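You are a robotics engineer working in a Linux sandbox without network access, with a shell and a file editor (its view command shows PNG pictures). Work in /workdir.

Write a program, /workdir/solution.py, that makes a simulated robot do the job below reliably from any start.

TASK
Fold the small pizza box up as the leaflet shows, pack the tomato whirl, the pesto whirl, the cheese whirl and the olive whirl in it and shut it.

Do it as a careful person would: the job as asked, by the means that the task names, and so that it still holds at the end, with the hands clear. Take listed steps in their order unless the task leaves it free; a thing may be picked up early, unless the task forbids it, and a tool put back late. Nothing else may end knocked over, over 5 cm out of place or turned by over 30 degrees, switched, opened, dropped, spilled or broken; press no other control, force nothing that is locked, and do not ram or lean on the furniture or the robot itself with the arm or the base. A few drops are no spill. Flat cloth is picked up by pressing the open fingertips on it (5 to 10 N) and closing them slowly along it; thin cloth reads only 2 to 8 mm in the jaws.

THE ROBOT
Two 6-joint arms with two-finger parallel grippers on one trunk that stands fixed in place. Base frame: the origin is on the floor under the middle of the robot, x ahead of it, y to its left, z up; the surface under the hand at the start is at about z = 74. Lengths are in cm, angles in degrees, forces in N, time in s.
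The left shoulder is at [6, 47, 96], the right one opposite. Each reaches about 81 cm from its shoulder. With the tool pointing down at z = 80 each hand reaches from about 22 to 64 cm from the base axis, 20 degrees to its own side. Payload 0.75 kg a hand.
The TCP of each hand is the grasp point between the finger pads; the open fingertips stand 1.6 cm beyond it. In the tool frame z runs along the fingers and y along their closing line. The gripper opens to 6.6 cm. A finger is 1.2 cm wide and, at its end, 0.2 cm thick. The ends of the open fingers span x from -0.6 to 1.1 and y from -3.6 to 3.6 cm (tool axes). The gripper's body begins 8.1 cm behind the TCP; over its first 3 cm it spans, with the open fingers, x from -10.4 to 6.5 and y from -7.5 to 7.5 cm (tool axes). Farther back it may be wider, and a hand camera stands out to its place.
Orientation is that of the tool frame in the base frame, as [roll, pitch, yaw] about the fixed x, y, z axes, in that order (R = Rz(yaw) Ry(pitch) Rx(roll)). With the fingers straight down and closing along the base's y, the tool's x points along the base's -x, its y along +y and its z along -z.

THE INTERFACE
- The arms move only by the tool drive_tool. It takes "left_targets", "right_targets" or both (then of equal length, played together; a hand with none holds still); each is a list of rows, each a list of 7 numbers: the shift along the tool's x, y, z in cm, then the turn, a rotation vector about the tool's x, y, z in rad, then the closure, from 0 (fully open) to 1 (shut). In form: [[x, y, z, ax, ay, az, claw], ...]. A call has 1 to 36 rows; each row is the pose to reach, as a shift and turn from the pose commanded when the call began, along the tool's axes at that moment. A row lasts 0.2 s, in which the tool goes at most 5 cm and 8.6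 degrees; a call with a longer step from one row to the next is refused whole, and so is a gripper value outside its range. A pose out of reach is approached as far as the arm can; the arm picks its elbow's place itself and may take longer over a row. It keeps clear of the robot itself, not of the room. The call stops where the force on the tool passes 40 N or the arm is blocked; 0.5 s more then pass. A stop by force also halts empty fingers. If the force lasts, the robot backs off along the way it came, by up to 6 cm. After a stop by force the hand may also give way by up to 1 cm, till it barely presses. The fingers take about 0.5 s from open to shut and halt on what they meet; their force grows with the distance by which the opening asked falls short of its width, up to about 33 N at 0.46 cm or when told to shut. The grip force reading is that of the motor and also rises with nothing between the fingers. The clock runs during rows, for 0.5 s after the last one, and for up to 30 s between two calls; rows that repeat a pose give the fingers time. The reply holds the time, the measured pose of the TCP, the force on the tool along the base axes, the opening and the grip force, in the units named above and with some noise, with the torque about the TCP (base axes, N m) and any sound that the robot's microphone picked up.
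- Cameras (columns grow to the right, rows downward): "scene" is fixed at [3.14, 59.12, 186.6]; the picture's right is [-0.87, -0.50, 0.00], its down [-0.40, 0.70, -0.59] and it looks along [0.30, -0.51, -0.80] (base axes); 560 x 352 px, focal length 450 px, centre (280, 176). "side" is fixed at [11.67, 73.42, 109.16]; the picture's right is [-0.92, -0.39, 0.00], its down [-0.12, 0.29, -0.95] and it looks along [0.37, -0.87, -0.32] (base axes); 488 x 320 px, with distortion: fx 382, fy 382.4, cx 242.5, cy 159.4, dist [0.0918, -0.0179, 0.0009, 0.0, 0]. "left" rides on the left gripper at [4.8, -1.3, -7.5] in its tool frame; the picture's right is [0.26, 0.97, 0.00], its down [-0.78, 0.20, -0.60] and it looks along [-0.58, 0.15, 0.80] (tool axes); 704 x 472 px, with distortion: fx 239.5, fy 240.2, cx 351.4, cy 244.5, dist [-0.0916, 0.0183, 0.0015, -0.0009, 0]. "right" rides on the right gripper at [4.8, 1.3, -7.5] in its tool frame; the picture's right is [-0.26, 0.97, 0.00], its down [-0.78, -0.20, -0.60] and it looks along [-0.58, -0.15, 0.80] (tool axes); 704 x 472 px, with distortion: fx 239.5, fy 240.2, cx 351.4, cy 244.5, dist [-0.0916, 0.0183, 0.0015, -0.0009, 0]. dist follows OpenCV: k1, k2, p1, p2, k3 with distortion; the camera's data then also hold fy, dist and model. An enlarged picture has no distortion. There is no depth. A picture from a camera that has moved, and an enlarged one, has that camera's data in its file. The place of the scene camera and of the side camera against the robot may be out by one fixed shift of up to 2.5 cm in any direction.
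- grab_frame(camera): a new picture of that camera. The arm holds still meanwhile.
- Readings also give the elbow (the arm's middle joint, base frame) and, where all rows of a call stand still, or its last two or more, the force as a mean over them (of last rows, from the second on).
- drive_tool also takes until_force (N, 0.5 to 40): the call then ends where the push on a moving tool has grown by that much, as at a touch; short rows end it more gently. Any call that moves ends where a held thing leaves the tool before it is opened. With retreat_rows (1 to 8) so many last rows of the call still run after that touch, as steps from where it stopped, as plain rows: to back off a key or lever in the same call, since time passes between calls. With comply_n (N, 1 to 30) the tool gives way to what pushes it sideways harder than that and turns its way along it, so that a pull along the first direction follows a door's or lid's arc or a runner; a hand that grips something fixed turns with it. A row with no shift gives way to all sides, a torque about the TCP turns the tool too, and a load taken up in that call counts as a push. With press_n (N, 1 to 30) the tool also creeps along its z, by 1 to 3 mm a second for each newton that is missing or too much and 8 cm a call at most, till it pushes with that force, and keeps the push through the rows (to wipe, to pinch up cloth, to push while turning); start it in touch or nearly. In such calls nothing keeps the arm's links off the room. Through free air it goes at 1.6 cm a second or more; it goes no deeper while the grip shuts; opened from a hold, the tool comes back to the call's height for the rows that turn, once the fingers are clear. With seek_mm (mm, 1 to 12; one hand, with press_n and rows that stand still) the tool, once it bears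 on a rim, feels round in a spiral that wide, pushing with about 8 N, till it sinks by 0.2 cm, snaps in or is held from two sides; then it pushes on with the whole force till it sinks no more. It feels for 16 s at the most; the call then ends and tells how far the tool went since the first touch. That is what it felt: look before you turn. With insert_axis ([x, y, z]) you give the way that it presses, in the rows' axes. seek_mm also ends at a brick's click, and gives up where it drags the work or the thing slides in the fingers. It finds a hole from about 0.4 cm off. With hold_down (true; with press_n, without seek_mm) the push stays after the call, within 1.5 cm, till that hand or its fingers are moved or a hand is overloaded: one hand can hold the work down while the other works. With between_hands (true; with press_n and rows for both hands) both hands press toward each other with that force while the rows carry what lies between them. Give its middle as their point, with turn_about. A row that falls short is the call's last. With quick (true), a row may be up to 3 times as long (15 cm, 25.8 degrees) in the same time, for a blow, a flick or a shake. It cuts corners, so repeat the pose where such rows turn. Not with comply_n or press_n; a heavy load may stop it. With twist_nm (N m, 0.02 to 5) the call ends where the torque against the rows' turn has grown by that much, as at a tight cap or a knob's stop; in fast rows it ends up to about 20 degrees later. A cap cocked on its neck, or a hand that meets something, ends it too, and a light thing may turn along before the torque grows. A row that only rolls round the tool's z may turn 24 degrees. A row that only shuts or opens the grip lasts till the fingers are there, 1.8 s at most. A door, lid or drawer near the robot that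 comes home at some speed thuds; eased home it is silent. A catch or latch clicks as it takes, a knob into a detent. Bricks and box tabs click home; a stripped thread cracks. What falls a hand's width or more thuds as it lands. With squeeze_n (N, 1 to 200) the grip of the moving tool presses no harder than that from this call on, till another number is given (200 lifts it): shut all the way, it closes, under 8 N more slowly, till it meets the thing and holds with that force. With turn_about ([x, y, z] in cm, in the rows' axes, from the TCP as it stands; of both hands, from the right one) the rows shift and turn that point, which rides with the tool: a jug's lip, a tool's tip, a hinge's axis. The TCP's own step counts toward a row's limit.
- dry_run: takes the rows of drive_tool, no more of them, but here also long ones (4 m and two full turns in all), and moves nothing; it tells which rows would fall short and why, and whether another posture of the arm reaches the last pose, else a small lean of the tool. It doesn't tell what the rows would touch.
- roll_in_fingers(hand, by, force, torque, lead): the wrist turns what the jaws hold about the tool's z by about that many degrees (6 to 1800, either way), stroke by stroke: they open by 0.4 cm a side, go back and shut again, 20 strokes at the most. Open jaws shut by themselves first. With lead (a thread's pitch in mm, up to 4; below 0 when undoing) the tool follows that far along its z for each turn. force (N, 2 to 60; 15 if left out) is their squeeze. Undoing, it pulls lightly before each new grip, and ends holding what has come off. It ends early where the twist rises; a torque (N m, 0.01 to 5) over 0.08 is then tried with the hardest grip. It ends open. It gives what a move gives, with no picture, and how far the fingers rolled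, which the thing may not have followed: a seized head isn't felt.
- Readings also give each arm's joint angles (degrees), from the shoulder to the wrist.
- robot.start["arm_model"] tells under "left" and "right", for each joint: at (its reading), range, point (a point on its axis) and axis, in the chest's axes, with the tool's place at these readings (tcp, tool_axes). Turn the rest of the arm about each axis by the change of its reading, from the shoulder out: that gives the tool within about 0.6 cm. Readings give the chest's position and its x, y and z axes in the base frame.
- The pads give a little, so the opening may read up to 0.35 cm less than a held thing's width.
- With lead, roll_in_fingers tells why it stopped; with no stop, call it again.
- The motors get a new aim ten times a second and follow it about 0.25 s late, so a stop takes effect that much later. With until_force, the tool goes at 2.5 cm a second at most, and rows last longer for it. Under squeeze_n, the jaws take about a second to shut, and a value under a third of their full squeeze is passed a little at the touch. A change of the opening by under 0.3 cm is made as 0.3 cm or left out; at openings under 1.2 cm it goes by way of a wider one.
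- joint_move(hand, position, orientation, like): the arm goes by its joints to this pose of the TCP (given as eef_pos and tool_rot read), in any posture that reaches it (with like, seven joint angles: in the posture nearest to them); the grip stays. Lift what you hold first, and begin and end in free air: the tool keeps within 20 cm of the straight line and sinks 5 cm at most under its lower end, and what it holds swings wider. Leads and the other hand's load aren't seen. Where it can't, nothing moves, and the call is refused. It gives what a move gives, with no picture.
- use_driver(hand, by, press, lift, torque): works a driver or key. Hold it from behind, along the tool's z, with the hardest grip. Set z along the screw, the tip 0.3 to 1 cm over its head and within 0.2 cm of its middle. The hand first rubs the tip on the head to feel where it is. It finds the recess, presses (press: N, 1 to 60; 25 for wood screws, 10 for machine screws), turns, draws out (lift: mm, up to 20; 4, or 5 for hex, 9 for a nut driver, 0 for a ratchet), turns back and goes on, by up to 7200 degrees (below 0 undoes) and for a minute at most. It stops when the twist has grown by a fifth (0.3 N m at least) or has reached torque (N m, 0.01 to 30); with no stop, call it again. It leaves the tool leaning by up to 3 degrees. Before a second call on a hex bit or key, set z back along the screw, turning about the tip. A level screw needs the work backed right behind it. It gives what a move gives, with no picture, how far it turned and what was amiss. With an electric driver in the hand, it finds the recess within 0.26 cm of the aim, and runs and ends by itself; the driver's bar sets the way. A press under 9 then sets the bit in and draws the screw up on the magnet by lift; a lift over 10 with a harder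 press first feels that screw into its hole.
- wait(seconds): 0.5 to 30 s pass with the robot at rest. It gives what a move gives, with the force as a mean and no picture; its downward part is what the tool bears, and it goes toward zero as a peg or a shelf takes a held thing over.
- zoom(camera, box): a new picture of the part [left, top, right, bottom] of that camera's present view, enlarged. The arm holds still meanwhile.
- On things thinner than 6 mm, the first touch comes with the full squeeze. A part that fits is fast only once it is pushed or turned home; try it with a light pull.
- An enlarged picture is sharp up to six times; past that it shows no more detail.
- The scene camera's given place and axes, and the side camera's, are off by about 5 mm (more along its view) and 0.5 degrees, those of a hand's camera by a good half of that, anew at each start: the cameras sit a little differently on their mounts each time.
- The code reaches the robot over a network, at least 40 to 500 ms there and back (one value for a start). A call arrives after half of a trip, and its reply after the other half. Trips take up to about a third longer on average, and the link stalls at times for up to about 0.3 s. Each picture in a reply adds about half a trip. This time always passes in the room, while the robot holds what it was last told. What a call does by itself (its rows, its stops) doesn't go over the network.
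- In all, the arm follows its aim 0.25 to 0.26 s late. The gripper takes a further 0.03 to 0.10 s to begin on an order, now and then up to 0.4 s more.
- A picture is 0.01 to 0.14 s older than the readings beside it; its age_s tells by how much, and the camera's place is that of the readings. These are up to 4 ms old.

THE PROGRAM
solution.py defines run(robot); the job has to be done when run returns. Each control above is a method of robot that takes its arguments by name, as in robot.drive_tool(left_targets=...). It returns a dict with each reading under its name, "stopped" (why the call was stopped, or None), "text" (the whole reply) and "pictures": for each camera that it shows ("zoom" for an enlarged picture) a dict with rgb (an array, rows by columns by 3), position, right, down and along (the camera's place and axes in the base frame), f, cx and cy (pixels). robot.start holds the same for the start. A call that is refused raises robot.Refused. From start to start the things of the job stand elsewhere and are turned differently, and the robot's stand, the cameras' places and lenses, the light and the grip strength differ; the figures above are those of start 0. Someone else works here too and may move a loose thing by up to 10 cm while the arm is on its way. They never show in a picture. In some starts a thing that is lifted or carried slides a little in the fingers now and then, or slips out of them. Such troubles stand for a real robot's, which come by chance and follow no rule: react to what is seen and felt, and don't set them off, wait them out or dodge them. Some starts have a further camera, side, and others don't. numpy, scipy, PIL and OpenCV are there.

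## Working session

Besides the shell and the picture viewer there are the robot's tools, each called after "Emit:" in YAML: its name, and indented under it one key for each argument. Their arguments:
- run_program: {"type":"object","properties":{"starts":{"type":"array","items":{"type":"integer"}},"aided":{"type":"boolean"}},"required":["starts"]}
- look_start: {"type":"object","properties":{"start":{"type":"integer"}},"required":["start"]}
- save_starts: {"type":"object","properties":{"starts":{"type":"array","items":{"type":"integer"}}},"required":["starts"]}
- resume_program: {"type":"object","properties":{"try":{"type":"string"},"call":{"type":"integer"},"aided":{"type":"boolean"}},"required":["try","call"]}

Start 0 reads:
time_s: 0.0
left_eef_pos: [28.92, 0.42, 94.41]
left_tool_rot: [179.2, -0.4, -180.0]
left_force: [0.2, 0.0, -0.5]
left_wrist_torque: [-0.03, -0.02, -0.03]
left_opening: 6.59
left_grip_force: 0.0
left_joint angles: [63.8, 35.7, 0.0, 59.1, 0.0, 86.1, 63.7]
left_elbow: [15.89, 26.9, 116.9]
right_eef_pos: [36.86, -30.18, 103.39]
right_tool_rot: [-179.7, -0.5, -179.9]
right_force: [0.0, -0.1, 0.3]
right_wrist_torque: [0.01, -0.03, -0.01]
right_opening: 6.59
right_grip_force: 0.1
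right_joint angles: [28.6, -0.9, 0.0, 96.1, 0.0, 85.4, 28.4]
right_elbow: [10.82, -44.39, 126.1]
chest position: [0.02, 0.0, 96.0]
chest axes: [[1.0, 0.0, 0.0], [0.0, 1.0, 0.0], [0.0, 0.0, 1.0]]
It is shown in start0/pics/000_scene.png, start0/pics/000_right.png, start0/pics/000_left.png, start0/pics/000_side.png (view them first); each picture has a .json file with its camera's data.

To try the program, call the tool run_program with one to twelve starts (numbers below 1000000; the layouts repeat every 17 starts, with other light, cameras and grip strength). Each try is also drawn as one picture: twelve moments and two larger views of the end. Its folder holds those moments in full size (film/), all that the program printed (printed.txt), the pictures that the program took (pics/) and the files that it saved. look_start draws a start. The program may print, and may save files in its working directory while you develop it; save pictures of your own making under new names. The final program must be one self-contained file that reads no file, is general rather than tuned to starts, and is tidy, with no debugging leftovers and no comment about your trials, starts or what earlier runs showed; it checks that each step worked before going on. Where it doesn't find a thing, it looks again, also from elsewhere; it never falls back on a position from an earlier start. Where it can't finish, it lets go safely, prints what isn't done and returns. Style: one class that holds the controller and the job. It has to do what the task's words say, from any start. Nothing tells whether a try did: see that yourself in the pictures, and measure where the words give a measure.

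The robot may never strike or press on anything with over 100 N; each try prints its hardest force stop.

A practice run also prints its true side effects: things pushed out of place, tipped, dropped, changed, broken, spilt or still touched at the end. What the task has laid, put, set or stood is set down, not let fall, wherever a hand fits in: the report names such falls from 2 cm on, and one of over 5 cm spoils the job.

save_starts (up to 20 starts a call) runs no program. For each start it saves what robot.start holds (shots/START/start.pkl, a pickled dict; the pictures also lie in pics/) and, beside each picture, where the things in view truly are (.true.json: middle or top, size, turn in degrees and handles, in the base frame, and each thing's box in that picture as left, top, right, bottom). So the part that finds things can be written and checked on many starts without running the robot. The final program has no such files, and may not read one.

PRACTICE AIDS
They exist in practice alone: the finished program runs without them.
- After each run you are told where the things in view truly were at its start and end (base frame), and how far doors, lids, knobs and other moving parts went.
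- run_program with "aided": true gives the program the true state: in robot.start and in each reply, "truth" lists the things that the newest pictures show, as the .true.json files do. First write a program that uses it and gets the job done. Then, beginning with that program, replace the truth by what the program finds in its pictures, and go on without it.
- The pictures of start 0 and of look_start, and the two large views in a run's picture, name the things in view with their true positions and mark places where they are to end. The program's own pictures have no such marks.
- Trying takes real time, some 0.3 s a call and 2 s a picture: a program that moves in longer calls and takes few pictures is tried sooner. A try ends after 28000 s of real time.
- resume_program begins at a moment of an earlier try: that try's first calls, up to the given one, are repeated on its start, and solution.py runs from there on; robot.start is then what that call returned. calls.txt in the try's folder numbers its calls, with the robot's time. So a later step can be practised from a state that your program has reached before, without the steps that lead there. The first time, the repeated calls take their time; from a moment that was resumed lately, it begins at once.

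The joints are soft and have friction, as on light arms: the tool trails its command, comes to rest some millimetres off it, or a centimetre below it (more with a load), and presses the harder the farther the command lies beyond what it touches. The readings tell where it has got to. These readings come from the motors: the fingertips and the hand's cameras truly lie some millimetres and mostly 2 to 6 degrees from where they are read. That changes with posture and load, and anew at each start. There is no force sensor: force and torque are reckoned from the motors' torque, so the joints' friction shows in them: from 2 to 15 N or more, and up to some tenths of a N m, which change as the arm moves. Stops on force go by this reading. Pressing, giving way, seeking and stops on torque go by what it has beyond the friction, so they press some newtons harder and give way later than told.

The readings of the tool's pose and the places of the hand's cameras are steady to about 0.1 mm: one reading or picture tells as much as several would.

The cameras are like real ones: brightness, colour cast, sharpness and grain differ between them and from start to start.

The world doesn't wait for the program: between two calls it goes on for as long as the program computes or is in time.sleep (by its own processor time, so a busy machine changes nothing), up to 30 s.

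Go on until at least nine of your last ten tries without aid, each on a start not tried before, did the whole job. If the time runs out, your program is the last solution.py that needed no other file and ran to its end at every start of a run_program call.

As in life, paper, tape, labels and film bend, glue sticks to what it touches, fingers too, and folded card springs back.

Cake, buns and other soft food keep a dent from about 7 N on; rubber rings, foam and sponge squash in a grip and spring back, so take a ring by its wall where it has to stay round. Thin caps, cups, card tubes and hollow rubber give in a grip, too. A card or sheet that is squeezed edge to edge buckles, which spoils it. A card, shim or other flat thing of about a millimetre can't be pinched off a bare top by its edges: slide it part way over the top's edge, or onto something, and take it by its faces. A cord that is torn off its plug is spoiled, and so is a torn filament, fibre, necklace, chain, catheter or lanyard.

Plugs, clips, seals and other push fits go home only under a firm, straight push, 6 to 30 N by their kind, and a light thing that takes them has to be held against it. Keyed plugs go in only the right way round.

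```bash
cd /workdir; ls -laR . | head -60; cat start0/pics/*.json; nproc; free -g; python3 -c "import cv2, scipy, numpy; print(cv2.__version__, scipy.__version__, numpy.__version__)"
```

```text
.:
total 16
drwxr-xr-x  4 agent agent 4096 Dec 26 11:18 .
drwxr-xr-x 22 root  root  4096 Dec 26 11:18 ..
drwxr-xr-x  2 agent agent 4096 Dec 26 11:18 pics
drwxr-xr-x  3 agent agent 4096 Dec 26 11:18 start0

./pics:
total 8
drwxr-xr-x 2 agent agent 4096 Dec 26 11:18 .
drwxr-xr-x 4 agent agent 4096 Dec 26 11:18 ..

./start0:
total 12
drwxr-xr-x 3 agent agent 4096 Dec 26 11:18 .
drwxr-xr-x 4 agent agent 4096 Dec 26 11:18 ..
drwxr-xr-x 2 agent agent 4096 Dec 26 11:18 pics

./start0/pics:
total 1448
drwxr-xr-x 2 agent agent   4096 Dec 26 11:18 .
drwxr-xr-x 3 agent agent   4096 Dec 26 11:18 ..
-rw-r--r-- 1 agent agent    275 Jan  1  1970 000_left.json
-rw-r--r-- 1 agent agent 386937 Jan  1  1970 000_left.png
-rw-r--r-- 1 agent agent    278 Jan  1  1970 000_right.json
-rw-r--r-- 1 agent agent 458327 Jan  1  1970 000_right.png
-rw-r--r-- 1 agent agent    194 Jan  1  1970 000_scene.json
-rw-r--r-- 1 agent agent 334134 Jan  1  1970 000_scene.png
-rw-r--r-- 1 agent agent    269 Jan  1  1970 000_side.json
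-rw-r--r-- 1 agent agent 270543 Jan  1  1970 000_side.png
{"position": [24.19, -0.95, 101.79], "right": [-0.2555, 0.9667, 0.0144], "down": [0.7791, 0.1971, 0.5952], "along": [0.5725, 0.1633, -0.8034], "f": 239.5, "cx": 351.4, "cy": 244.5, "fy": 240.2, "dist": [-0.0916, 0.0183, 0.0015, -0.0009, 0], "model": "radial", "age_s": 0.036}{"position": [32.15, -28.88, 110.84], "right": [0.2536, 0.9672, -0.0081], "down": [0.7806, -0.1997, 0.5923], "along": [0.5713, -0.1566, -0.8057], "f": 239.5, "cx": 351.4, "cy": 244.5, "fy": 240.2, "dist": [-0.0916, 0.0183, 0.0015, -0.0009, 0], "model": "radial", "age_s": 0.047}{"position": [3.14, 59.12, 186.6], "right": [-0.8657, -0.5005, 0.0], "down": [-0.4026, 0.6964, -0.5941], "along": [0.2974, -0.5143, -0.8044], "f": 450.4, "cx": 280.0, "cy": 176.0, "age_s": 0.02}{"position": [11.67, 73.42, 109.16], "right": [-0.9216, -0.3882, 0.0], "down": [-0.1234, 0.293, -0.9481], "along": [0.368, -0.8738, -0.3179], "f": 382.0, "cx": 242.5, "cy": 159.4, "fy": 382.4, "dist": [0.0918, -0.0179, 0.0009, 0.0, 0], "model": "radial", "age_s": 0.05}2
               total        used        free      shared  buff/cache   available
Mem:               3           0           3           0           0           3
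Swap:              0           0           0
4.12.0 1.16.1 2.3.5
```

View /workdir/start0/pics/000_scene.png

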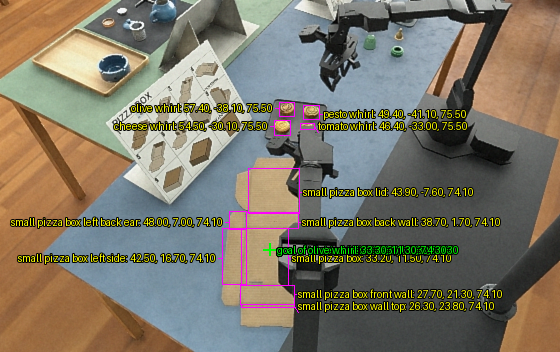

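View /workdir/start0/pics/000_right.png

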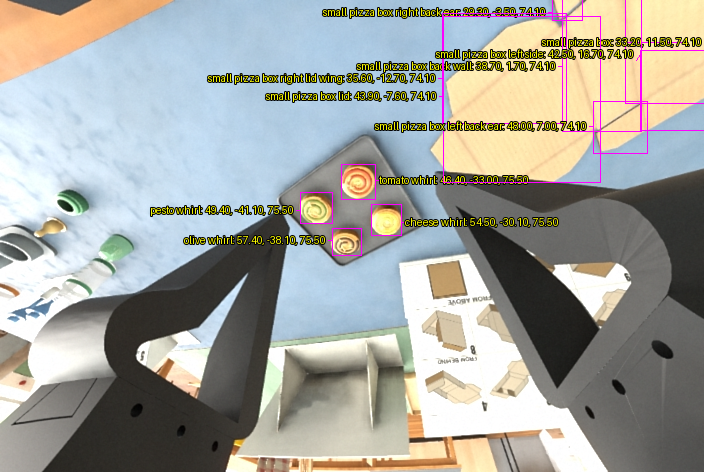

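View /workdir/start0/pics/000_left.png

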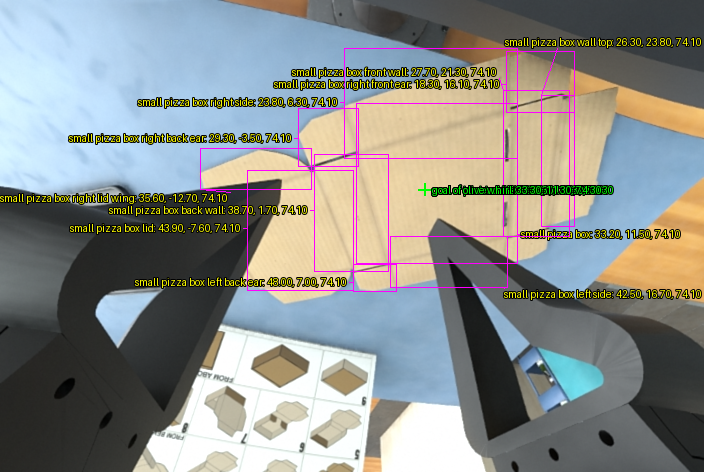

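View /workdir/start0/pics/000_side.png

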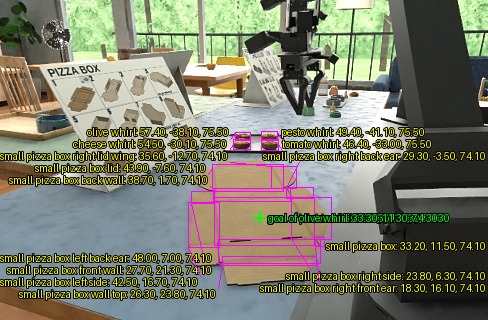

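Emit:
save_starts:
  starts: [0,1,2,3,4,5,6,7,8,9,10,11,12,13,14,15,16]

```text
shots/0: start.pkl, pics/000_scene.true.json, pics/000_right.true.json, pics/000_left.true.json, pics/000_side.true.json
shots/1: start.pkl, pics/000_scene.true.json, pics/000_right.true.json, pics/000_left.true.json, pics/000_side.true.json
shots/2: start.pkl, pics/000_scene.true.json, pics/000_right.true.json, pics/000_left.true.json, pics/000_side.true.json
shots/3: start.pkl, pics/000_scene.true.json, pics/000_right.true.json, pics/000_left.true.json, pics/000_side.true.json
shots/4: start.pkl, pics/000_scene.true.json, pics/000_right.true.json, pics/000_left.true.json, pics/000_side.true.json
shots/5: start.pkl, pics/000_scene.true.json, pics/000_right.true.json, pics/000_left.true.json, pics/000_side.true.json
shots/6: start.pkl, pics/000_scene.true.json, pics/000_right.true.json, pics/000_left.true.json, pics/000_side.true.json
shots/7: start.pkl, pics/000_scene.true.json, pics/000_right.true.json, pics/000_left.true.json, pics/000_side.true.json
shots/8: start.pkl, pics/000_scene.true.json, pics/000_right.true.json, pics/000_left.true.json, pics/000_side.true.json
shots/9: start.pkl, pics/000_scene.true.json, pics/000_right.true.json, pics/000_left.true.json, pics/000_side.true.json
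shots/10: start.pkl, pics/000_scene.true.json, pics/000_right.true.json, pics/000_left.true.json, pics/000_side.true.json
shots/11: start.pkl, pics/000_scene.true.json, pics/000_right.true.json, pics/000_left.true.json, pics/000_side.true.json
shots/12: start.pkl, pics/000_scene.true.json, pics/000_right.true.json, pics/000_left.true.json, pics/000_side.true.json
shots/13: start.pkl, pics/000_scene.true.json, pics/000_right.true.json, pics/000_left.true.json, pics/000_side.true.json
shots/14: start.pkl, pics/000_scene.true.json, pics/000_right.true.json, pics/000_left.true.json, pics/000_side.true.json
shots/15: start.pkl, pics/000_scene.true.json, pics/000_right.true.json, pics/000_left.true.json, pics/000_side.true.json
shots/16: start.pkl, pics/000_scene.true.json, pics/000_right.true.json, pics/000_left.true.json, pics/000_side.true.json
```

```bash
cd /workdir; cat > solution.py <<'E'
import numpy as np, pickle
from PIL import Image
def run(robot):
    s=robot.start
    print({k:v for k,v in s.items() if k not in('pictures',)})
    r=robot.zoom(camera='scene',box=[100,35,260,205])
    print(r['text'])
    print({k:(v if k!='rgb' else v.shape) for k,v in r['pictures']['zoom'].items()})
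    r=robot.zoom(camera='side',box=[35,50,215,200])
    r=robot.zoom(camera='scene',box=[200,140,340,340])
    r=robot.zoom(camera='left',box=[180,30,630,330])
    print([m for m in dir(robot) if not m.startswith('_')])
E
```

```text
(no output)
```

Emit:
run_program:
  starts: [0]
  aided: true

```text
start 0: the program ran to its end; ended at 1 s after 4 calls; force stops 0; side effects: none; picture: runs/002_start0/film.png
truly, at the start (base frame, cm): small pizza box middle [33.2, 11.5, 74.1], turned -151.0 degrees; tomato whirl middle [46.4, -33.0, 75.5], turned -70.0 degrees; small pizza box inside top [33.3, 11.3, 74.3], turned -151.0 degrees; pesto whirl middle [49.4, -41.1, 75.5], turned 0.0 degrees; cheese whirl middle [54.5, -30.1, 75.5], turned 70.0 degrees; olive whirl middle [57.4, -38.1, 75.5], turned 140.0 degrees; small pizza box right back ear middle [29.3, -3.5, 74.1], turned to 0.0 degrees (shut 90.0, open 0.0); small pizza box right side middle [23.8, 6.3, 74.1], turned to -0.0 degrees (shut 90.0, open 0.0); small pizza box back wall middle [38.7, 1.7, 74.1], turned to -0.0 degrees (shut 90.0, open 0.0); small pizza box right lid wing middle [35.6, -12.7, 74.1], turned to 0.0 degrees (shut 90.0, open 0.0); small pizza box lid middle [43.9, -7.6, 74.1], turned to 0.0 degrees (shut 90.0, open 0.0); small pizza box right front ear middle [18.3, 16.1, 74.1], turned to -0.0 degrees (shut 90.0, open 0.0); small pizza box left back ear middle [48.0, 7.0, 74.1], turned to 0.0 degrees (shut 90.0, open 0.0); small pizza box front wall middle [27.7, 21.3, 74.1], turned to -0.0 degrees (shut 90.0, open 0.0); small pizza box left side middle [42.5, 16.7, 74.1], turned to -0.0 degrees (shut 90.0, open 0.0); small pizza box wall top middle [26.3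, 23.8, 74.1], turned to -0.0 degrees (shut 90.0, open 0.0)
truly, at the end (base frame, cm): small pizza box middle [33.2, 11.5, 74.1], turned -151.0 degrees; tomato whirl middle [46.4, -33.0, 75.5], turned -70.0 degrees; small pizza box inside top [33.3, 11.3, 74.3], turned -151.0 degrees; pesto whirl middle [49.4, -41.1, 75.5], turned 0.0 degrees; cheese whirl middle [54.5, -30.1, 75.5], turned 70.0 degrees; olive whirl middle [57.4, -38.1, 75.5], turned 140.0 degrees; small pizza box right back ear middle [29.3, -3.5, 74.1], turned to 0.0 degrees (shut 90.0, open 0.0); small pizza box right side middle [23.8, 6.3, 74.1], turned to -0.0 degrees (shut 90.0, open 0.0); small pizza box back wall middle [38.7, 1.7, 74.1], turned to -0.0 degrees (shut 90.0, open 0.0); small pizza box right lid wing middle [35.6, -12.7, 74.1], turned to 0.0 degrees (shut 90.0, open 0.0); small pizza box lid middle [43.9, -7.6, 74.1], turned to 0.0 degrees (shut 90.0, open 0.0); small pizza box right front ear middle [18.3, 16.1, 74.1], turned to -0.0 degrees (shut 90.0, open 0.0); small pizza box left back ear middle [48.0, 7.0, 74.1], turned to 0.0 degrees (shut 90.0, open 0.0); small pizza box front wall middle [27.7, 21.3, 74.1], turned to -0.0 degrees (shut 90.0, open 0.0); small pizza box left side middle [42.5, 16.7, 74.1], turned to -0.0 degrees (shut 90.0, open 0.0); small pizza box wall top middle [26.3, 23.8, 74.1], turned to -0.0 degrees (shut 90.0, open 0.0)
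truly, parts that move: small pizza box right back ear turns from 90 (shut) to 0 (open) degrees: 0 at the start, 0 to 0 on the way, 0 at the end; small pizza box right side turns from 90 (shut) to 0 (open) degrees: -0 at the start, -0 to -0 on the way, -0 at the end; small pizza box back wall turns from 90 (shut) to 0 (open) degrees: -0 at the start, -0 to -0 on the way, -0 at the end; small pizza box right lid wing turns from 90 (shut) to 0 (open) degrees: 0 at the start, 0 to 0 on the way, 0 at the end; small pizza box lid turns from 90 (shut) to 0 (open) degrees: 0 at the start, 0 to 0 on the way, 0 at the end; small pizza box right front ear turns from 90 (shut) to 0 (open) degrees: -0 at the start, -0 to -0 on the way, -0 at the end; small pizza box left back ear turns from 90 (shut) to 0 (open) degrees: 0 at the start, 0 to 0 on the way, 0 at the end; small pizza box front wall turns from 90 (shut) to 0 (open) degrees: -0 at the start, -0 to -0 on the way, -0 at the end
0.0]}, {'name': 'small pizza box left back ear', 'centre': [48.0, 7.0, 74.1], 'handles': [[48.1, 4.6, 74.1]], 'moves': 'turns', 'axis': [-0.87, -0.49, 0.0], 'pivot': [46.6, 9.5, 74.1], 'now': 0.0, 'shut_open': [90.0, 0.0]}, {'name': 'small pizza box front wall', 'centre': [27.7, 21.3, 74.1], 'moves': 'turns', 'axis': [0.87, 0.49, 0.0], 'pivot': [28.9, 19.1, 74.1], 'now': -0.0, 'shut_open': [90.0, 0.0]}, {'name': 'small pizza box left side', 'centre': [42.5, 16.7, 74.1], 'moves': 'turns', 'axis': [0.49, -0.87, 0.0], 'pivot': [40.3, 15.5, 74.1], 'now': -0.0, 'shut_open': [90.0, 0.0]}, {'name': 'small pizza box wall top', 'centre': [26.3, 23.8, 74.1], 'moves': 'turns', 'axis': [0.87, 0.49, 0.0], 'pivot': [26.5, 23.5, 74.1], 'now': -0.0, 'shut_open': [90.0, 0.0]}], 'arm_model': {'left': {'at': [63.8, 35.72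, 0.0, 59.09, 0.0, 86.11, 63.74], 'range': [[-175.0, 175.0], [-104.0, 70.0], [0.0, 0.0], [2.0, 178.0], [-175.0, 175.0], [-105.0, 126.0], [-175.0, 175.0]], 'point': [[6.0, 47.0, -4.8], [6.0, 47.0, 0.0], [6.0, 47.0, 0.0], [15.87, 26.95, 20.88], [24.67, 9.06, 19.2], [29.07, 0.12, 18.36], [28.99, 0.28, 7.89]], 'axis': [[0.0, 0.0, -1.0], [0.8972, 0.4415, 0.0], [0.0, 0.0, 0.0], [0.8972, 0.4415, 0.0], [-0.44, 0.8941, 0.084], [0.8972, 0.4415, 0.0], [0.0072, -0.0145, 0.9999]], 'slides': [False, False, False, False, False, False, False], 'tcp': [28.93, 0.41, -1.61], 'tool_axes': [[-1.0, 0.0002, 0.0064], [0.0003, 0.9999, 0.0145], [-0.0064, 0.0145, -0.9999]]}, 'right': {'at': [28.6, -0.92, 0.0, 96.13, -0.03, 85.4, 28.43], 'range': [[-175.0, 175.0], [-104.0, 70.0], [0.0, 0.0], [2.0, 178.0], [-175.0, 175.0], [-105.0, 126.0], [-175.0, 175.0]], 'point': [[6.0, -47.0, -4.81], [6.0, -47.0, 0.0], [6.0, -47.0, 0.0], [10.81, -44.38, 30.09], [28.29, -34.85, 28.27], [37.04, -30.08, 27.37], [36.94, -30.14, 16.89]], 'axis': [[0.0, 0.0, 1.0], [-0.4787, 0.878, 0.0], [0.0, 0.0, 0.0], [-0.4787, 0.878, 0.0], [0.8744, 0.4767, -0.0908], [-0.4787, 0.878, -0.0005], [-0.0091, -0.0055, -0.9999]], 'slides': [False, False, False, False, False, False, False], 'tcp': [36.86, -30.19, 7.39], 'tool_axes': [[-1.0, -0.0022, 0.0083], [-0.0022, 1.0, -0.0055], [-0.0083, -0.0055, -1.0]]}}}
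2.07 times; it has an f, cx and cy of its own
{'position': array([  3.14,  59.12, 186.6 ]), 'right': array([-0.8657, -0.5005,  0.    ]), 'down': array([-0.4026,  0.6964, -0.5941]), 'along': array([ 0.2974, -0.5143, -0.8044]), 'f': 932.6, 'cx': 487.1, 'cy': 292.0, 'age_s': 0.043, 'rgb': (352, 560, 3)}
['Refused', 'start']
```

```bash
cd /workdir; ls -R runs | head -40; cat runs/002_start0/calls.txt; head -c 3000 runs/002_start0/printed.txt; python3 - <<'E'
import json
for c in ['scene','left','right','side']:
    t=json.load(open(f'shots/0/pics/000_{c}.true.json'))
    print(c)
    for x in (t if isinstance(t,list) else t.items()): print('  ',x)
    break
E
```

```text
runs:
002_start0

runs/002_start0:
calls.txt
film
film.png
pics
printed.txt
solution.py

runs/002_start0/film:
00_0s.png
01_0s.png
02_0s.png
03_0s.png
04_0s.png
05_0s.png
06_1s.png
07_1s.png
08_1s.png
09_1s.png
10_1s.png
11_1s.png

runs/002_start0/pics:
000_left.json
000_left.png
000_right.json
000_right.png
000_scene.json
000_scene.png
000_side.json
000_side.png
001_zoom.json
001_zoom.png
002_zoom.json
002_zoom.png
003_zoom.json
003_zoom.png
1 0.1 s zoom
2 0.2 s zoom
3 0.4 s zoom
4 0.6 s zoom
{'stopped': None, 'text': 'time_s: 0.0\nleft_eef_pos: [28.92, 0.42, 94.41]\nleft_tool_rot: [179.2, -0.4, -180.0]\nleft_force: [0.2, 0.0, -0.5]\nleft_wrist_torque: [-0.03, -0.02, -0.03]\nleft_opening: 6.59\nleft_grip_force: 0.0\nleft_joint angles: [63.8, 35.7, 0.0, 59.1, 0.0, 86.1, 63.7]\nleft_elbow: [15.89, 26.9, 116.9]\nright_eef_pos: [36.86, -30.18, 103.39]\nright_tool_rot: [-179.7, -0.5, -179.9]\nright_force: [0.0, -0.1, 0.3]\nright_wrist_torque: [0.01, -0.03, -0.01]\nright_opening: 6.59\nright_grip_force: 0.1\nright_joint angles: [28.6, -0.9, 0.0, 96.1, 0.0, 85.4, 28.4]\nright_elbow: [10.82, -44.39, 126.1]\nchest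 position: [0.02, 0.0, 96.0]\nchest axes: [[1.0, 0.0, 0.0], [0.0, 1.0, 0.0], [0.0, 0.0, 1.0]]', 'time_s': 0.0, 'left_eef_pos': [28.92, 0.42, 94.41], 'left_tool_rot': [179.2, -0.4, -180.0], 'left_force': [0.2, 0.0, -0.5], 'left_wrist_torque': [-0.03, -0.02, -0.03], 'left_opening': 6.59, 'left_grip_force': 0.0, 'left_joint angles': [63.8, 35.7, 0.0, 59.1, 0.0, 86.1, 63.7], 'left_elbow': [15.89, 26.9, 116.9], 'right_eef_pos': [36.86, -30.18, 103.39], 'right_tool_rot': [-179.7, -0.5, -179.9], 'right_force': [0.0, -0.1, 0.3], 'right_wrist_torque': [0.01, -0.03, -0.01], 'right_opening': 6.59, 'right_grip_force': 0.1, 'right_joint angles': [28.6, -0.9, 0.0, 96.1, 0.0, 85.4, 28.4], 'right_elbow': [10.82, -44.39, 126.1], 'chest position': [0.02, 0.0, 96.0], 'chest axes': [[1.0, 0.0, 0.0], [0.0, 1.0, 0.0], [0.0, 0.0, 1.0]], 'truth': [{'name': 'small pizza box', 'centre': [33.2, 11.5, 74.1], 'size': [16.3, 17.3, 0.3], 'yaw': -151.0, 'tilt': 0, 'foot_top_z': [74.0, 74.3]}, {'name': 'tomato whirl', 'centre': [46.4, -33.0, 75.5], 'size': [5.2, 5.1, 2.2], 'yaw': -70.0, 'tilt': 0, 'foot_top_z': [74.4, 76.6]}, {'name': 'small pizza box inside', 'top': [33.3, 11.3, 74.3], 'size': [13.6, 13.6], 'yaw': -151.0}, {'name': 'pesto whirl', 'centre': [49.4, -41.1, 75.5], 'size': [5.2, 5.1, 2.2], 'yaw': 0.0, 'tilt': 0, 'foot_top_z': [74.4, 76.6]}, {'name': 'cheese whirl', 'centre': [54.5, -30.1, 75.5], 'size': [5.2, 5.1, 2.2], 'yaw': 70.0, 'tilt': 0, 'foot_top_z': [74.4, 76.6]}, {'name': 'olive whirl', 'centre': [57.4, -38.1, 75.5], 'size': [5.2, 5.1, 2.2], 'yaw': 140.0, 'tilt': 0, 'foot_top_z': [74.4, 76.6]}, {'name': 'small pizza box right back ear', 'centre': [29.3, -3.5, 74.1], 'handles': [[30.7, -5.2, 74.1]], 'moves': 'turns', 'axis': [-0.87, -0.49, 0.0], 'pivot': [27.8, -1.0, 74.1], 'now': 0.0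, 'shut_open': [90.0, 0.0]}, {'name': 'small pizza box right side', 'centre': [23.8, 6.3, 74.1], 'moves': 'turns', 'axis': [-0.49, 0.87, 0.0], 'pivot': [26.1, 7.5, 74.1], 'now': -0.0, 'shut_open': [90.0, 0.0]}, {'name': 'small pizza box back wall', 'centre': [38.7, 1.7, 74.1], 'moves': 'turns', 'axis': [-0.87, -0.49, 0.0], 'pivot': [37.4, 3.9, 74.1], 'now': -0.0, 'shut_open': [90.0, 0.0]}, {'name': 'small pizza box right lid wing', 'centre': [35.6, -12.7, 74.1], 'handles': [[34.8, -14.4, 74.1]], 'moves': 'turns', 'axis': [-0.49, 0.87, 0.0], 'pivot': [37.2, -11.4, 74.scene
   ('time_s', 0.0)
   ('things', [{'name': 'small pizza box', 'centre': [33.2, 11.5, 74.1], 'size': [16.3, 17.3, 0.3], 'yaw': -151.0, 'tilt': 0, 'foot_top_z': [74.0, 74.3], 'box': [241, 228, 288, 285]}, {'name': 'tomato whirl', 'centre': [46.4, -33.0, 75.5], 'size': [5.2, 5.1, 2.2], 'yaw': -70.0, 'tilt': 0, 'foot_top_z': [74.4, 76.6], 'box': [300, 123, 314, 129]}, {'name': 'small pizza box inside', 'top': [33.3, 11.3, 74.3], 'size': [13.6, 13.6], 'yaw': -151.0}, {'name': 'pesto whirl', 'centre': [49.4, -41.1, 75.5], 'size': [5.2, 5.1, 2.2], 'yaw': 0.0, 'tilt': 0, 'foot_top_z': [74.4, 76.6], 'box': [303, 105, 319, 119]}, {'name': 'cheese whirl', 'centre': [54.5, -30.1, 75.5], 'size': [5.2, 5.1, 2.2], 'yaw': 70.0, 'tilt': 0, 'foot_top_z': [74.4, 76.6], 'box': [274, 120, 290, 135]}, {'name': 'olive whirl', 'centre': [57.4, -38.1, 75.5], 'size': [5.2, 5.1, 2.2], 'yaw': 140.0, 'tilt': 0, 'foot_top_z': [74.4, 76.6], 'box': [279, 102, 294, 116]}, {'name': 'small pizza box right back ear', 'centre': [29.3, -3.5, 74.1], 'handles': [[30.7, -5.2, 74.1]], 'moves': 'turns', 'axis': [-0.87, -0.49, 0.0], 'pivot': [27.8, -1.0, 74.1], 'now': 0.0, 'shut_open': [90.0, 0.0]}, {'name': 'small pizza box right side', 'centre':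 [23.8, 6.3, 74.1], 'moves': 'turns', 'axis': [-0.49, 0.87, 0.0], 'pivot': [26.1, 7.5, 74.1], 'now': -0.0, 'shut_open': [90.0, 0.0]}, {'name': 'small pizza box back wall', 'centre': [38.7, 1.7, 74.1], 'moves': 'turns', 'axis': [-0.87, -0.49, 0.0], 'pivot': [37.4, 3.9, 74.1], 'now': -0.0, 'shut_open': [90.0, 0.0], 'box': [246, 212, 298, 228]}, {'name': 'small pizza box right lid wing', 'centre': [35.6, -12.7, 74.1], 'handles': [[34.8, -14.4, 74.1]], 'moves': 'turns', 'axis': [-0.49, 0.87, 0.0], 'pivot': [37.2, -11.4, 74.1], 'now': 0.0, 'shut_open': [90.0, 0.0]}, {'name': 'small pizza box lid', 'centre': [43.9, -7.6, 74.1], 'moves': 'turns', 'axis': [-0.87, -0.49, 0.0], 'pivot': [39.9, -0.5, 74.1], 'now': 0.0, 'shut_open': [90.0, 0.0], 'box': [248, 168, 299, 213]}, {'name': 'small pizza box right front ear', 'centre': [18.3, 16.1, 74.1], 'handles': [[17.6, 18.3, 74.1]], 'moves': 'turns', 'axis': [0.87, 0.49, 0.0], 'pivot': [19.7, 13.5, 74.1], 'now': -0.0, 'shut_open': [90.0, 0.0]}, {'name': 'small pizza box left back ear', 'centre': [48.0, 7.0, 74.1], 'handles': [[48.1, 4.6, 74.1]], 'moves': 'turns', 'axis': [-0.87, -0.49, 0.0], 'pivot': [46.6, 9.5, 74.1], 'now': 0.0, 'shut_open': [90.0, 0.0], 'box': [229, 211, 246, 229]}, {'name': 'small pizza box front wall', 'centre': [27.7, 21.3, 74.1], 'moves': 'turns', 'axis': [0.87, 0.49, 0.0], 'pivot': [28.9, 19.1, 74.1], 'now': -0.0, 'shut_open': [90.0, 0.0], 'box': [240, 285, 294, 304]}, {'name': 'small pizza box left side', 'centre': [42.5, 16.7, 74.1], 'moves': 'turns', 'axis': [0.49, -0.87, 0.0], 'pivot': [40.3, 15.5, 74.1], 'now': -0.0, 'shut_open': [90.0, 0.0], 'box': [222, 228, 246, 284]}, {'name': 'small pizza box wall top', 'centre': [26.3, 23.8, 74.1], 'moves': 'turns', 'axis': [0.87, 0.49, 0.0], 'pivot': [26.5, 23.5, 74.1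], 'now': -0.0, 'shut_open': [90.0, 0.0], 'box': [241, 304, 294, 307]}])
```

```bash
cd /workdir; ls runs/002_start0/pics; python3 -c "
from PIL import Image
for i in (1,2,3):
    im=Image.open(f'runs/002_start0/pics/00{i}_zoom.png'); print(im.size)
"
```

```text
000_left.json
000_left.png
000_right.json
000_right.png
000_scene.json
000_scene.png
000_side.json
000_side.png
001_zoom.json
001_zoom.png
002_zoom.json
002_zoom.png
003_zoom.json
003_zoom.png
004_zoom.json
004_zoom.png
(560, 352)
(488, 321)
(560, 352)
```

View /workdir/runs/002_start0/pics/001_zoom.png

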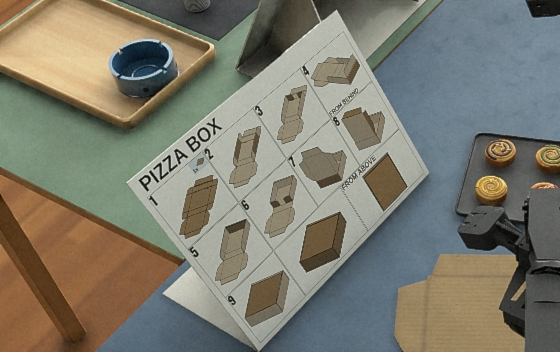

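View /workdir/runs/002_start0/pics/002_zoom.png

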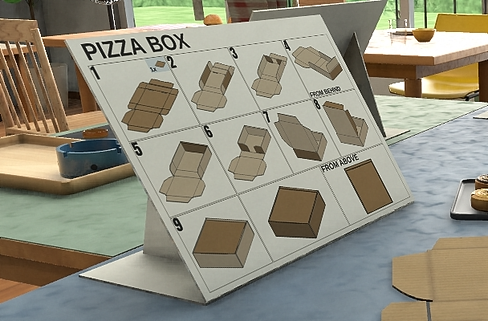

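View /workdir/runs/002_start0/pics/003_zoom.png

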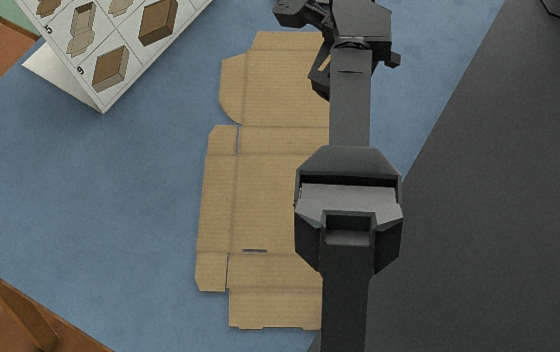

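```bash
cd /workdir; python3 - <<'E'
import pickle,numpy as np
for s in range(17):
    d=pickle.load(open(f'shots/{s}/start.pkl','rb'))
    import json
    T={}
    for c in ['scene','left','right','side']:
        try:
            for t in json.load(open(f'shots/{s}/pics/000_{c}.true.json'))['things']: T[t['name']]=t
        except FileNotFoundError: pass
    b=T.get('small pizza box',{})
    print(s,list(d['pictures']),b.get('centre'),b.get('size'),b.get('yaw'),T.get('small pizza box inside',{}).get('size'),[ (n[:3],T[n]['centre'][:2],T[n]['size']) for n in T if 'whirl' in n][:2],np.round(d['left_eef_pos']),np.round(d['right_eef_pos']), np.round(d['pictures']['scene']['position']),d['chest position'],d['arm_model']['left']['point'][1])
    print('    ',[n.replace('small pizza box ','') for n in T if 'pizza' not in n and 'whirl' not in n], len(T))
E
python3 - <<'E'
from PIL import Image
W=Image.new('RGB',(560*3,352*3))
for i,s in enumerate(range(1,10)):
    im=Image.open(f'/workdir/shots/{s}/pics/000_scene.png').convert('RGB'); print(im.size)
    W.paste(im.resize((560,352)),(i%3*560,i//3*352))
W.save('/workdir/pics/m1.png')
E
```

```text
0 ['scene', 'right', 'left', 'side'] [33.2, 11.5, 74.1] [16.3, 17.3, 0.3] -151.0 [13.6, 13.6] [('tom', [46.4, -33.0], [5.2, 5.1, 2.2]), ('pes', [49.4, -41.1], [5.2, 5.1, 2.2])] [29.  0. 94.] [ 37. -30. 103.] [  3.  59. 187.] [0.02, 0.0, 96.0] [6.0, 47.0, 0.0]
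     [] 16
1 ['scene', 'right', 'left', 'side'] [41.1, 13.0, 74.1] [16.3, 17.3, 0.3] 175.0 [13.6, 13.6] [('tom', [48.4, -27.9], [5.2, 5.1, 2.2]), ('pes', [47.1, -36.4], [5.2, 5.1, 2.2])] [ 29.  -0. 101.] [ 35. -30.  99.] [ 13.  64. 133.] [-0.0, 0.01, 96.0] [6.0, 47.0, 0.0]
     ['small baking tray'] 16
2 ['scene', 'right', 'left', 'side'] [53.0, 21.6, 74.1] [16.3, 17.3, 0.3] 158.0 [13.6, 13.6] [('tom', [44.3, -30.4], [5.2, 5.1, 2.2]), ('pes', [39.8, -37.8], [5.2, 5.1, 2.2])] [ 29.   4. 104.] [ 35. -36.  99.] [-15. -65. 190.] [-0.01, -0.01, 96.0] [6.0, 47.0, 0.0]
     ['small baking tray'] 15
3 ['scene', 'right', 'left', 'side'] [38.6, 13.1, 74.1] [16.3, 17.3, 0.3] -157.0 [13.6, 13.6] [('tom', [44.8, -29.1], [5.2, 5.1, 2.2]), ('pes', [44.9, -37.7], [5.2, 5.1, 2.2])] [ 29.   4. 107.] [ 42. -35. 105.] [ 26.  61. 145.] [0.0, 0.01, 95.98] [6.0, 47.0, 0.0]
     ['small baking tray'] 16
4 ['scene', 'right', 'left', 'side'] [46.3, 12.1, 74.1] [16.3, 17.3, 0.3] -178.0 [13.6, 13.6] [('tom', [33.9, -38.1], [5.2, 5.1, 2.2]), ('pes', [33.6, -46.7], [5.2, 5.1, 2.2])] [ 29.  -0. 106.] [ 30. -37. 106.] [ 19.  64. 142.] [0.02, -0.01, 95.99] [6.0, 47.0, 0.0]
     ['small baking tray'] 16
5 ['scene', 'right', 'left', 'side'] [44.0, 12.7, 74.1] [16.3, 17.3, 0.3] 172.0 [13.6, 13.6] [('tom', [37.1, -33.6], [5.2, 5.1, 2.2]), ('pes', [33.4, -41.4], [5.2, 5.1, 2.2])] [ 29.   2. 106.] [ 34. -40. 100.] [-30. -79. 226.] [-0.0, -0.0, 96.01] [6.0, 47.0, 0.0]
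     ['small baking tray'] 16
6 ['scene', 'right', 'left', 'side'] [41.1, 9.7, 74.1] [16.3, 17.3, 0.3] 151.0 [13.6, 13.6] [('tom', [28.7, -32.3], [5.2, 5.1, 2.2]), ('pes', [27.5, -40.8], [5.2, 5.1, 2.2])] [29. -2. 99.] [ 32. -34. 100.] [ -50. -178.  195.] [0.01, -0.03, 96.0] [6.0, 47.0, 0.0]
     ['small baking tray'] 16
7 ['scene', 'right', 'left', 'side'] [41.1, 7.8, 74.1] [16.3, 17.3, 0.3] -177.0 [13.6, 13.6] [('tom', [35.7, -35.6], [5.2, 5.1, 2.2]), ('pes', [37.1, -44.1], [5.2, 5.1, 2.2])] [29. -3. 94.] [ 34. -36. 106.] [-29.  63. 220.] [0.0, 0.0, 96.0] [6.0, 47.0, 0.0]
     ['small baking tray'] 16
8 ['scene', 'right', 'left', 'side'] [43.1, 11.3, 74.1] [16.3, 17.3, 0.3] 174.0 [13.6, 13.6] [('tom', [32.3, -39.1], [5.2, 5.1, 2.2]), ('pes', [33.0, -47.6], [5.2, 5.1, 2.2])] [29.  0. 94.] [ 26. -37. 103.] [ 23.  47. 162.] [0.0, 0.01, 95.99] [6.0, 47.0, 0.0]
     ['small baking tray'] 16
9 ['scene', 'right', 'left', 'side'] [44.3, 6.6, 74.1] [16.3, 17.3, 0.3] -179.0 [13.6, 13.6] [('tom', [32.5, -37.8], [5.2, 5.1, 2.2]), ('pes', [31.6, -46.3], [5.2, 5.1, 2.2])] [29. -3. 94.] [ 30. -46. 101.] [ 69.  48. 146.] [0.0, 0.01, 96.01] [6.0, 47.0, 0.0]
     ['small baking tray'] 16
10 ['scene', 'right', 'left', 'side'] [35.1, 14.5, 74.1] [16.3, 17.3, 0.3] -177.0 [13.6, 13.6] [('tom', [45.2, -30.1], [5.2, 5.1, 2.2]), ('pes', [44.3, -38.6], [5.2, 5.1, 2.2])] [ 29.   2. 105.] [ 24. -78.  97.] [  2. -72. 172.] [0.01, -0.01, 95.99] [6.0, 47.0, 0.0]
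     ['green collar', 'teat', 'green teat cover'] 16
11 ['scene', 'right', 'left', 'side'] [49.6, 9.8, 74.1] [16.3, 17.3, 0.3] 175.0 [13.6, 13.6] [('tom', [29.5, -34.1], [5.2, 5.1, 2.2]), ('pes', [29.2, -42.7], [5.2, 5.1, 2.2])] [35.  1. 98.] [ 30. -34.  99.] [-19.  61. 182.] [-0.01, 0.01, 96.02] [6.0, 47.0, 0.0]
     ['small baking tray'] 16
12 ['scene', 'right', 'left', 'side'] [49.4, 20.4, 74.1] [16.3, 17.3, 0.3] 172.0 [13.6, 13.6] [('tom', [40.5, -30.3], [5.2, 5.1, 2.2]), ('pes', [40.7, -38.9], [5.2, 5.1, 2.2])] [ 35.   4. 102.] [ 33. -26. 104.] [ -8.  61. 191.] [0.01, -0.0, 95.99] [6.0, 47.0, 0.0]
     ['small baking tray'] 16
13 ['scene', 'right', 'left', 'side'] [33.2, 10.9, 74.1] [16.3, 17.3, 0.3] -160.0 [13.6, 13.6] [('tom', [32.8, -33.2], [5.2, 5.1, 2.2]), ('pes', [28.9, -40.9], [5.2, 5.1, 2.2])] [29. -1. 94.] [ 30. -37. 103.] [ 14. -85. 134.] [0.01, 0.01, 96.0] [6.0, 47.0, 0.0]
     ['small baking tray'] 16
14 ['scene', 'right', 'left', 'side'] [33.1, 11.2, 74.1] [16.3, 17.3, 0.3] 161.0 [13.6, 13.6] [('tom', [28.0, -39.0], [5.2, 5.1, 2.2]), ('pes', [27.6, -47.5], [5.2, 5.1, 2.2])] [ 29.  -0. 103.] [ 33. -46. 103.] [ 91.  33. 150.] [-0.01, 0.02, 95.99] [6.0, 47.0, 0.0]
     ['small baking tray'] 16
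15 ['scene', 'right', 'left', 'side'] [31.0, 19.3, 74.1] [16.3, 17.3, 0.3] -108.0 [13.6, 13.6] [('tom', [56.8, -17.4], [5.2, 5.1, 2.2]), ('pes', [62.4, -23.9], [5.2, 5.1, 2.2])] [ 33.  13. 102.] [ 38. -23. 103.] [ 80. -37. 156.] [-0.0, 0.0, 96.01] [6.0, 47.0, 0.0]
     [] 16
16 ['scene', 'right', 'left', 'side'] [35.6, 9.7, 74.1] [16.3, 17.3, 0.3] 173.0 [13.6, 13.6] [('tom', [31.8, -39.0], [5.2, 5.1, 2.2]), ('pes', [34.8, -47.0], [5.2, 5.1, 2.2])] [29. -1. 94.] [ 30. -41. 104.] [ 15.  40. 163.] [0.01, -0.0, 95.99] [6.0, 47.0, 0.0]
     [] 16
(560, 352)
(560, 352)
(560, 352)
(560, 352)
(560, 352)
(560, 352)
(560, 352)
(560, 352)
(560, 352)
```

View /workdir/pics/m1.png

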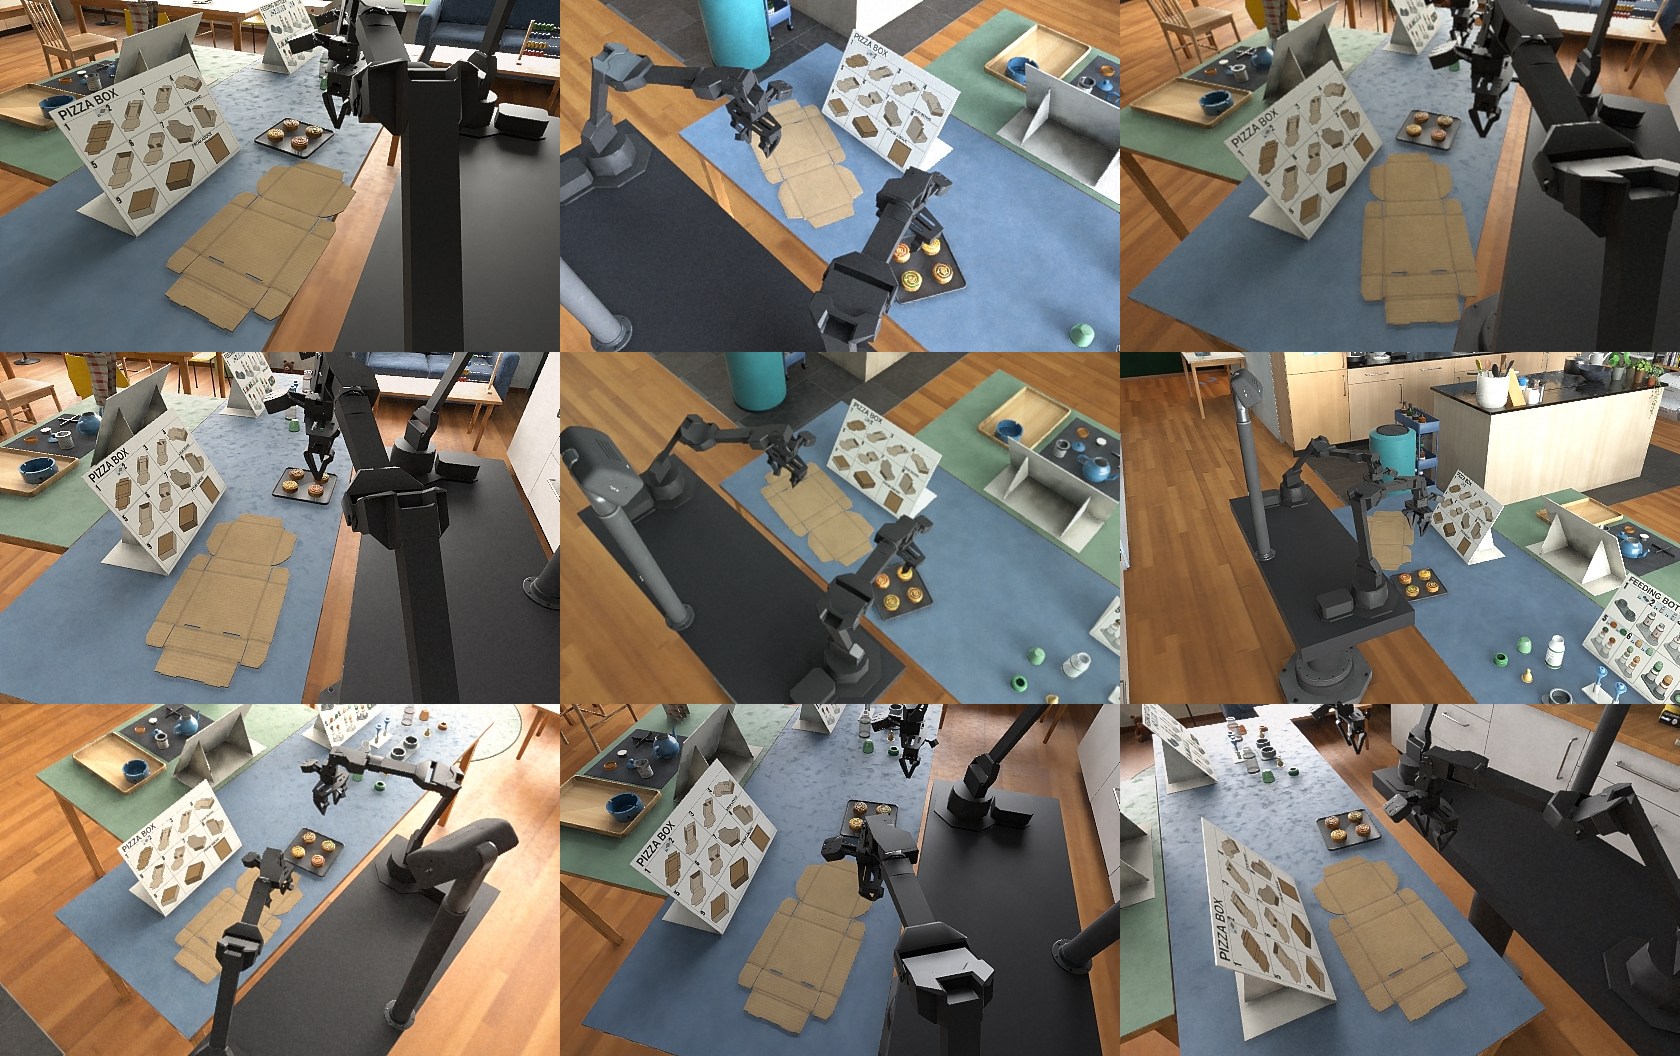

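```bash
cd /workdir; cat > solution.py <<'E'
import numpy as np, pickle, cv2
def run(robot):
    # leaflet corners in scene picture of start 1
    P=np.array([[51,101],[190,55],[249,146],[136,235]],float)
    s=robot.start['pictures']['scene']
    H=cv2.getPerspectiveTransform(np.float32([[0,0],[1600,0],[1600,1200],[0,1200]]),np.float32(P))
    out=np.zeros((1200,1600,3),np.uint8)
    for i in range(4):
        for j in range(3):
            q=cv2.perspectiveTransform(np.float32([[[i*400,j*400],[i*400+400,j*400],[i*400+400,j*400+400],[i*400,j*400+400]]]),H)[0]
            lo=q.min(0)-2;hi=q.max(0)+2
            z=robot.zoom(camera='scene',box=[int(lo[0]),int(lo[1]),int(hi[0])+1,int(hi[1])+1])['pictures']['zoom']
            k=z['f']/s['f']
            A=np.array([[k,0,z['cx']-k*s['cx']],[0,k,z['cy']-k*s['cy']],[0,0,1]])
            w=cv2.warpPerspective(z['rgb'],A@H,(1600,1200),flags=cv2.WARP_INVERSE_MAP|cv2.INTER_CUBIC)
            out[j*400:j*400+400,i*400:i*400+400]=w[j*400:j*400+400,i*400:i*400+400]
    cv2.imwrite('leaflet.png',out[:,:,::-1])
E
```

```text
(no output)
```

Emit:
run_program:
  starts: [1]

```text
start 1: the program ran to its end; ended at 7 s after 12 calls; force stops 0; side effects: none; picture: runs/003_start1/film.png
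truly, at the start (base frame, cm): small pizza box middle [41.1, 13.0, 74.1], turned 175.0 degrees; tomato whirl middle [48.4, -27.9, 75.5], turned -99.0 degrees; small pizza box inside top [41.0, 12.9, 74.3], turned 175.0 degrees; pesto whirl middle [47.1, -36.4, 75.5], turned -29.0 degrees; cheese whirl middle [56.9, -29.2, 75.5], turned 41.0 degrees; olive whirl middle [55.6, -37.7, 75.5], turned 111.0 degrees; small pizza box right back ear middle [29.5, 2.7, 74.1], turned to 0.0 degrees (shut 90.0, open 0.0); small pizza box lid flap middle [38.5, -19.0, 74.1], turned to 0.0 degrees (shut 90.0, open 0.0); small pizza box right lid wing middle [29.6, -8.4, 74.1], turned to 0.0 degrees (shut 90.0, open 0.0); small pizza box back wall middle [40.2, 1.9, 74.1], turned to -0.0 degrees (shut 90.0, open 0.0); small pizza box lid middle [39.3, -8.8, 74.1], turned to 0.0 degrees (shut 90.0, open 0.0); small pizza box right side middle [30.4, 13.9, 74.1], turned to -0.0 degrees (shut 90.0, open 0.0); small baking tray middle [52.0, -32.8, 74.5], turned -99.0 degrees; small pizza box left back ear middle [50.8, 1.1, 74.1], turned to 0.0 degrees (shut 90.0, open 0.0); small pizza box left lid wing middle [49.0, -9.9, 74.1], turned to 0.0 degrees (shut 90.0, open 0.0); small pizza box right front ear middle [31.3, 25.1, 74.1], turned to -0.0 degrees (shut 90.0, open 0.0)
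truly, at the end (base frame, cm): small pizza box middle [41.1, 13.0, 74.1], turned 175.0 degrees; tomato whirl middle [48.4, -27.9, 75.5], turned -99.0 degrees; small pizza box inside top [41.0, 12.9, 74.3], turned 175.0 degrees; pesto whirl middle [47.1, -36.4, 75.5], turned -29.0 degrees; cheese whirl middle [56.9, -29.2, 75.5], turned 41.0 degrees; olive whirl middle [55.6, -37.7, 75.5], turned 111.0 degrees; small pizza box right back ear middle [29.5, 2.7, 74.1], turned to 0.0 degrees (shut 90.0, open 0.0); small pizza box lid flap middle [38.5, -19.0, 74.1], turned to 0.0 degrees (shut 90.0, open 0.0); small pizza box right lid wing middle [29.6, -8.4, 74.1], turned to 0.0 degrees (shut 90.0, open 0.0); small pizza box back wall middle [40.2, 1.9, 74.1], turned to -0.0 degrees (shut 90.0, open 0.0); small pizza box lid middle [39.3, -8.8, 74.1], turned to 0.0 degrees (shut 90.0, open 0.0); small pizza box right side middle [30.4, 13.9, 74.1], turned to -0.0 degrees (shut 90.0, open 0.0); small baking tray middle [52.0, -32.8, 74.5], turned -99.0 degrees; small pizza box left back ear middle [50.8, 1.1, 74.1], turned to 0.0 degrees (shut 90.0, open 0.0); small pizza box left lid wing middle [49.0, -9.9, 74.1], turned to 0.0 degrees (shut 90.0, open 0.0); small pizza box right front ear middle [31.3, 25.1, 74.1], turned to -0.0 degrees (shut 90.0, open 0.0)
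truly, parts that move: small pizza box right back ear turns from 90 (shut) to 0 (open) degrees: 0 at the start, 0 to 0 on the way, 0 at the end; small pizza box lid flap turns from 90 (shut) to 0 (open) degrees: 0 at the start, 0 to 0 on the way, 0 at the end; small pizza box right lid wing turns from 90 (shut) to 0 (open) degrees: 0 at the start, 0 to 0 on the way, 0 at the end; small pizza box back wall turns from 90 (shut) to 0 (open) degrees: -0 at the start, -0 to -0 on the way, -0 at the end; small pizza box lid turns from 90 (shut) to 0 (open) degrees: 0 at the start, 0 to 0 on the way, 0 at the end; small pizza box right side turns from 90 (shut) to 0 (open) degrees: -0 at the start, -0 to -0 on the way, -0 at the end; small pizza box left back ear turns from 90 (shut) to 0 (open) degrees: 0 at the start, 0 to 0 on the way, 0 at the end; small pizza box left lid wing turns from 90 (shut) to 0 (open) degrees: 0 at the start, 0 to 0 on the way, 0 at the end
```

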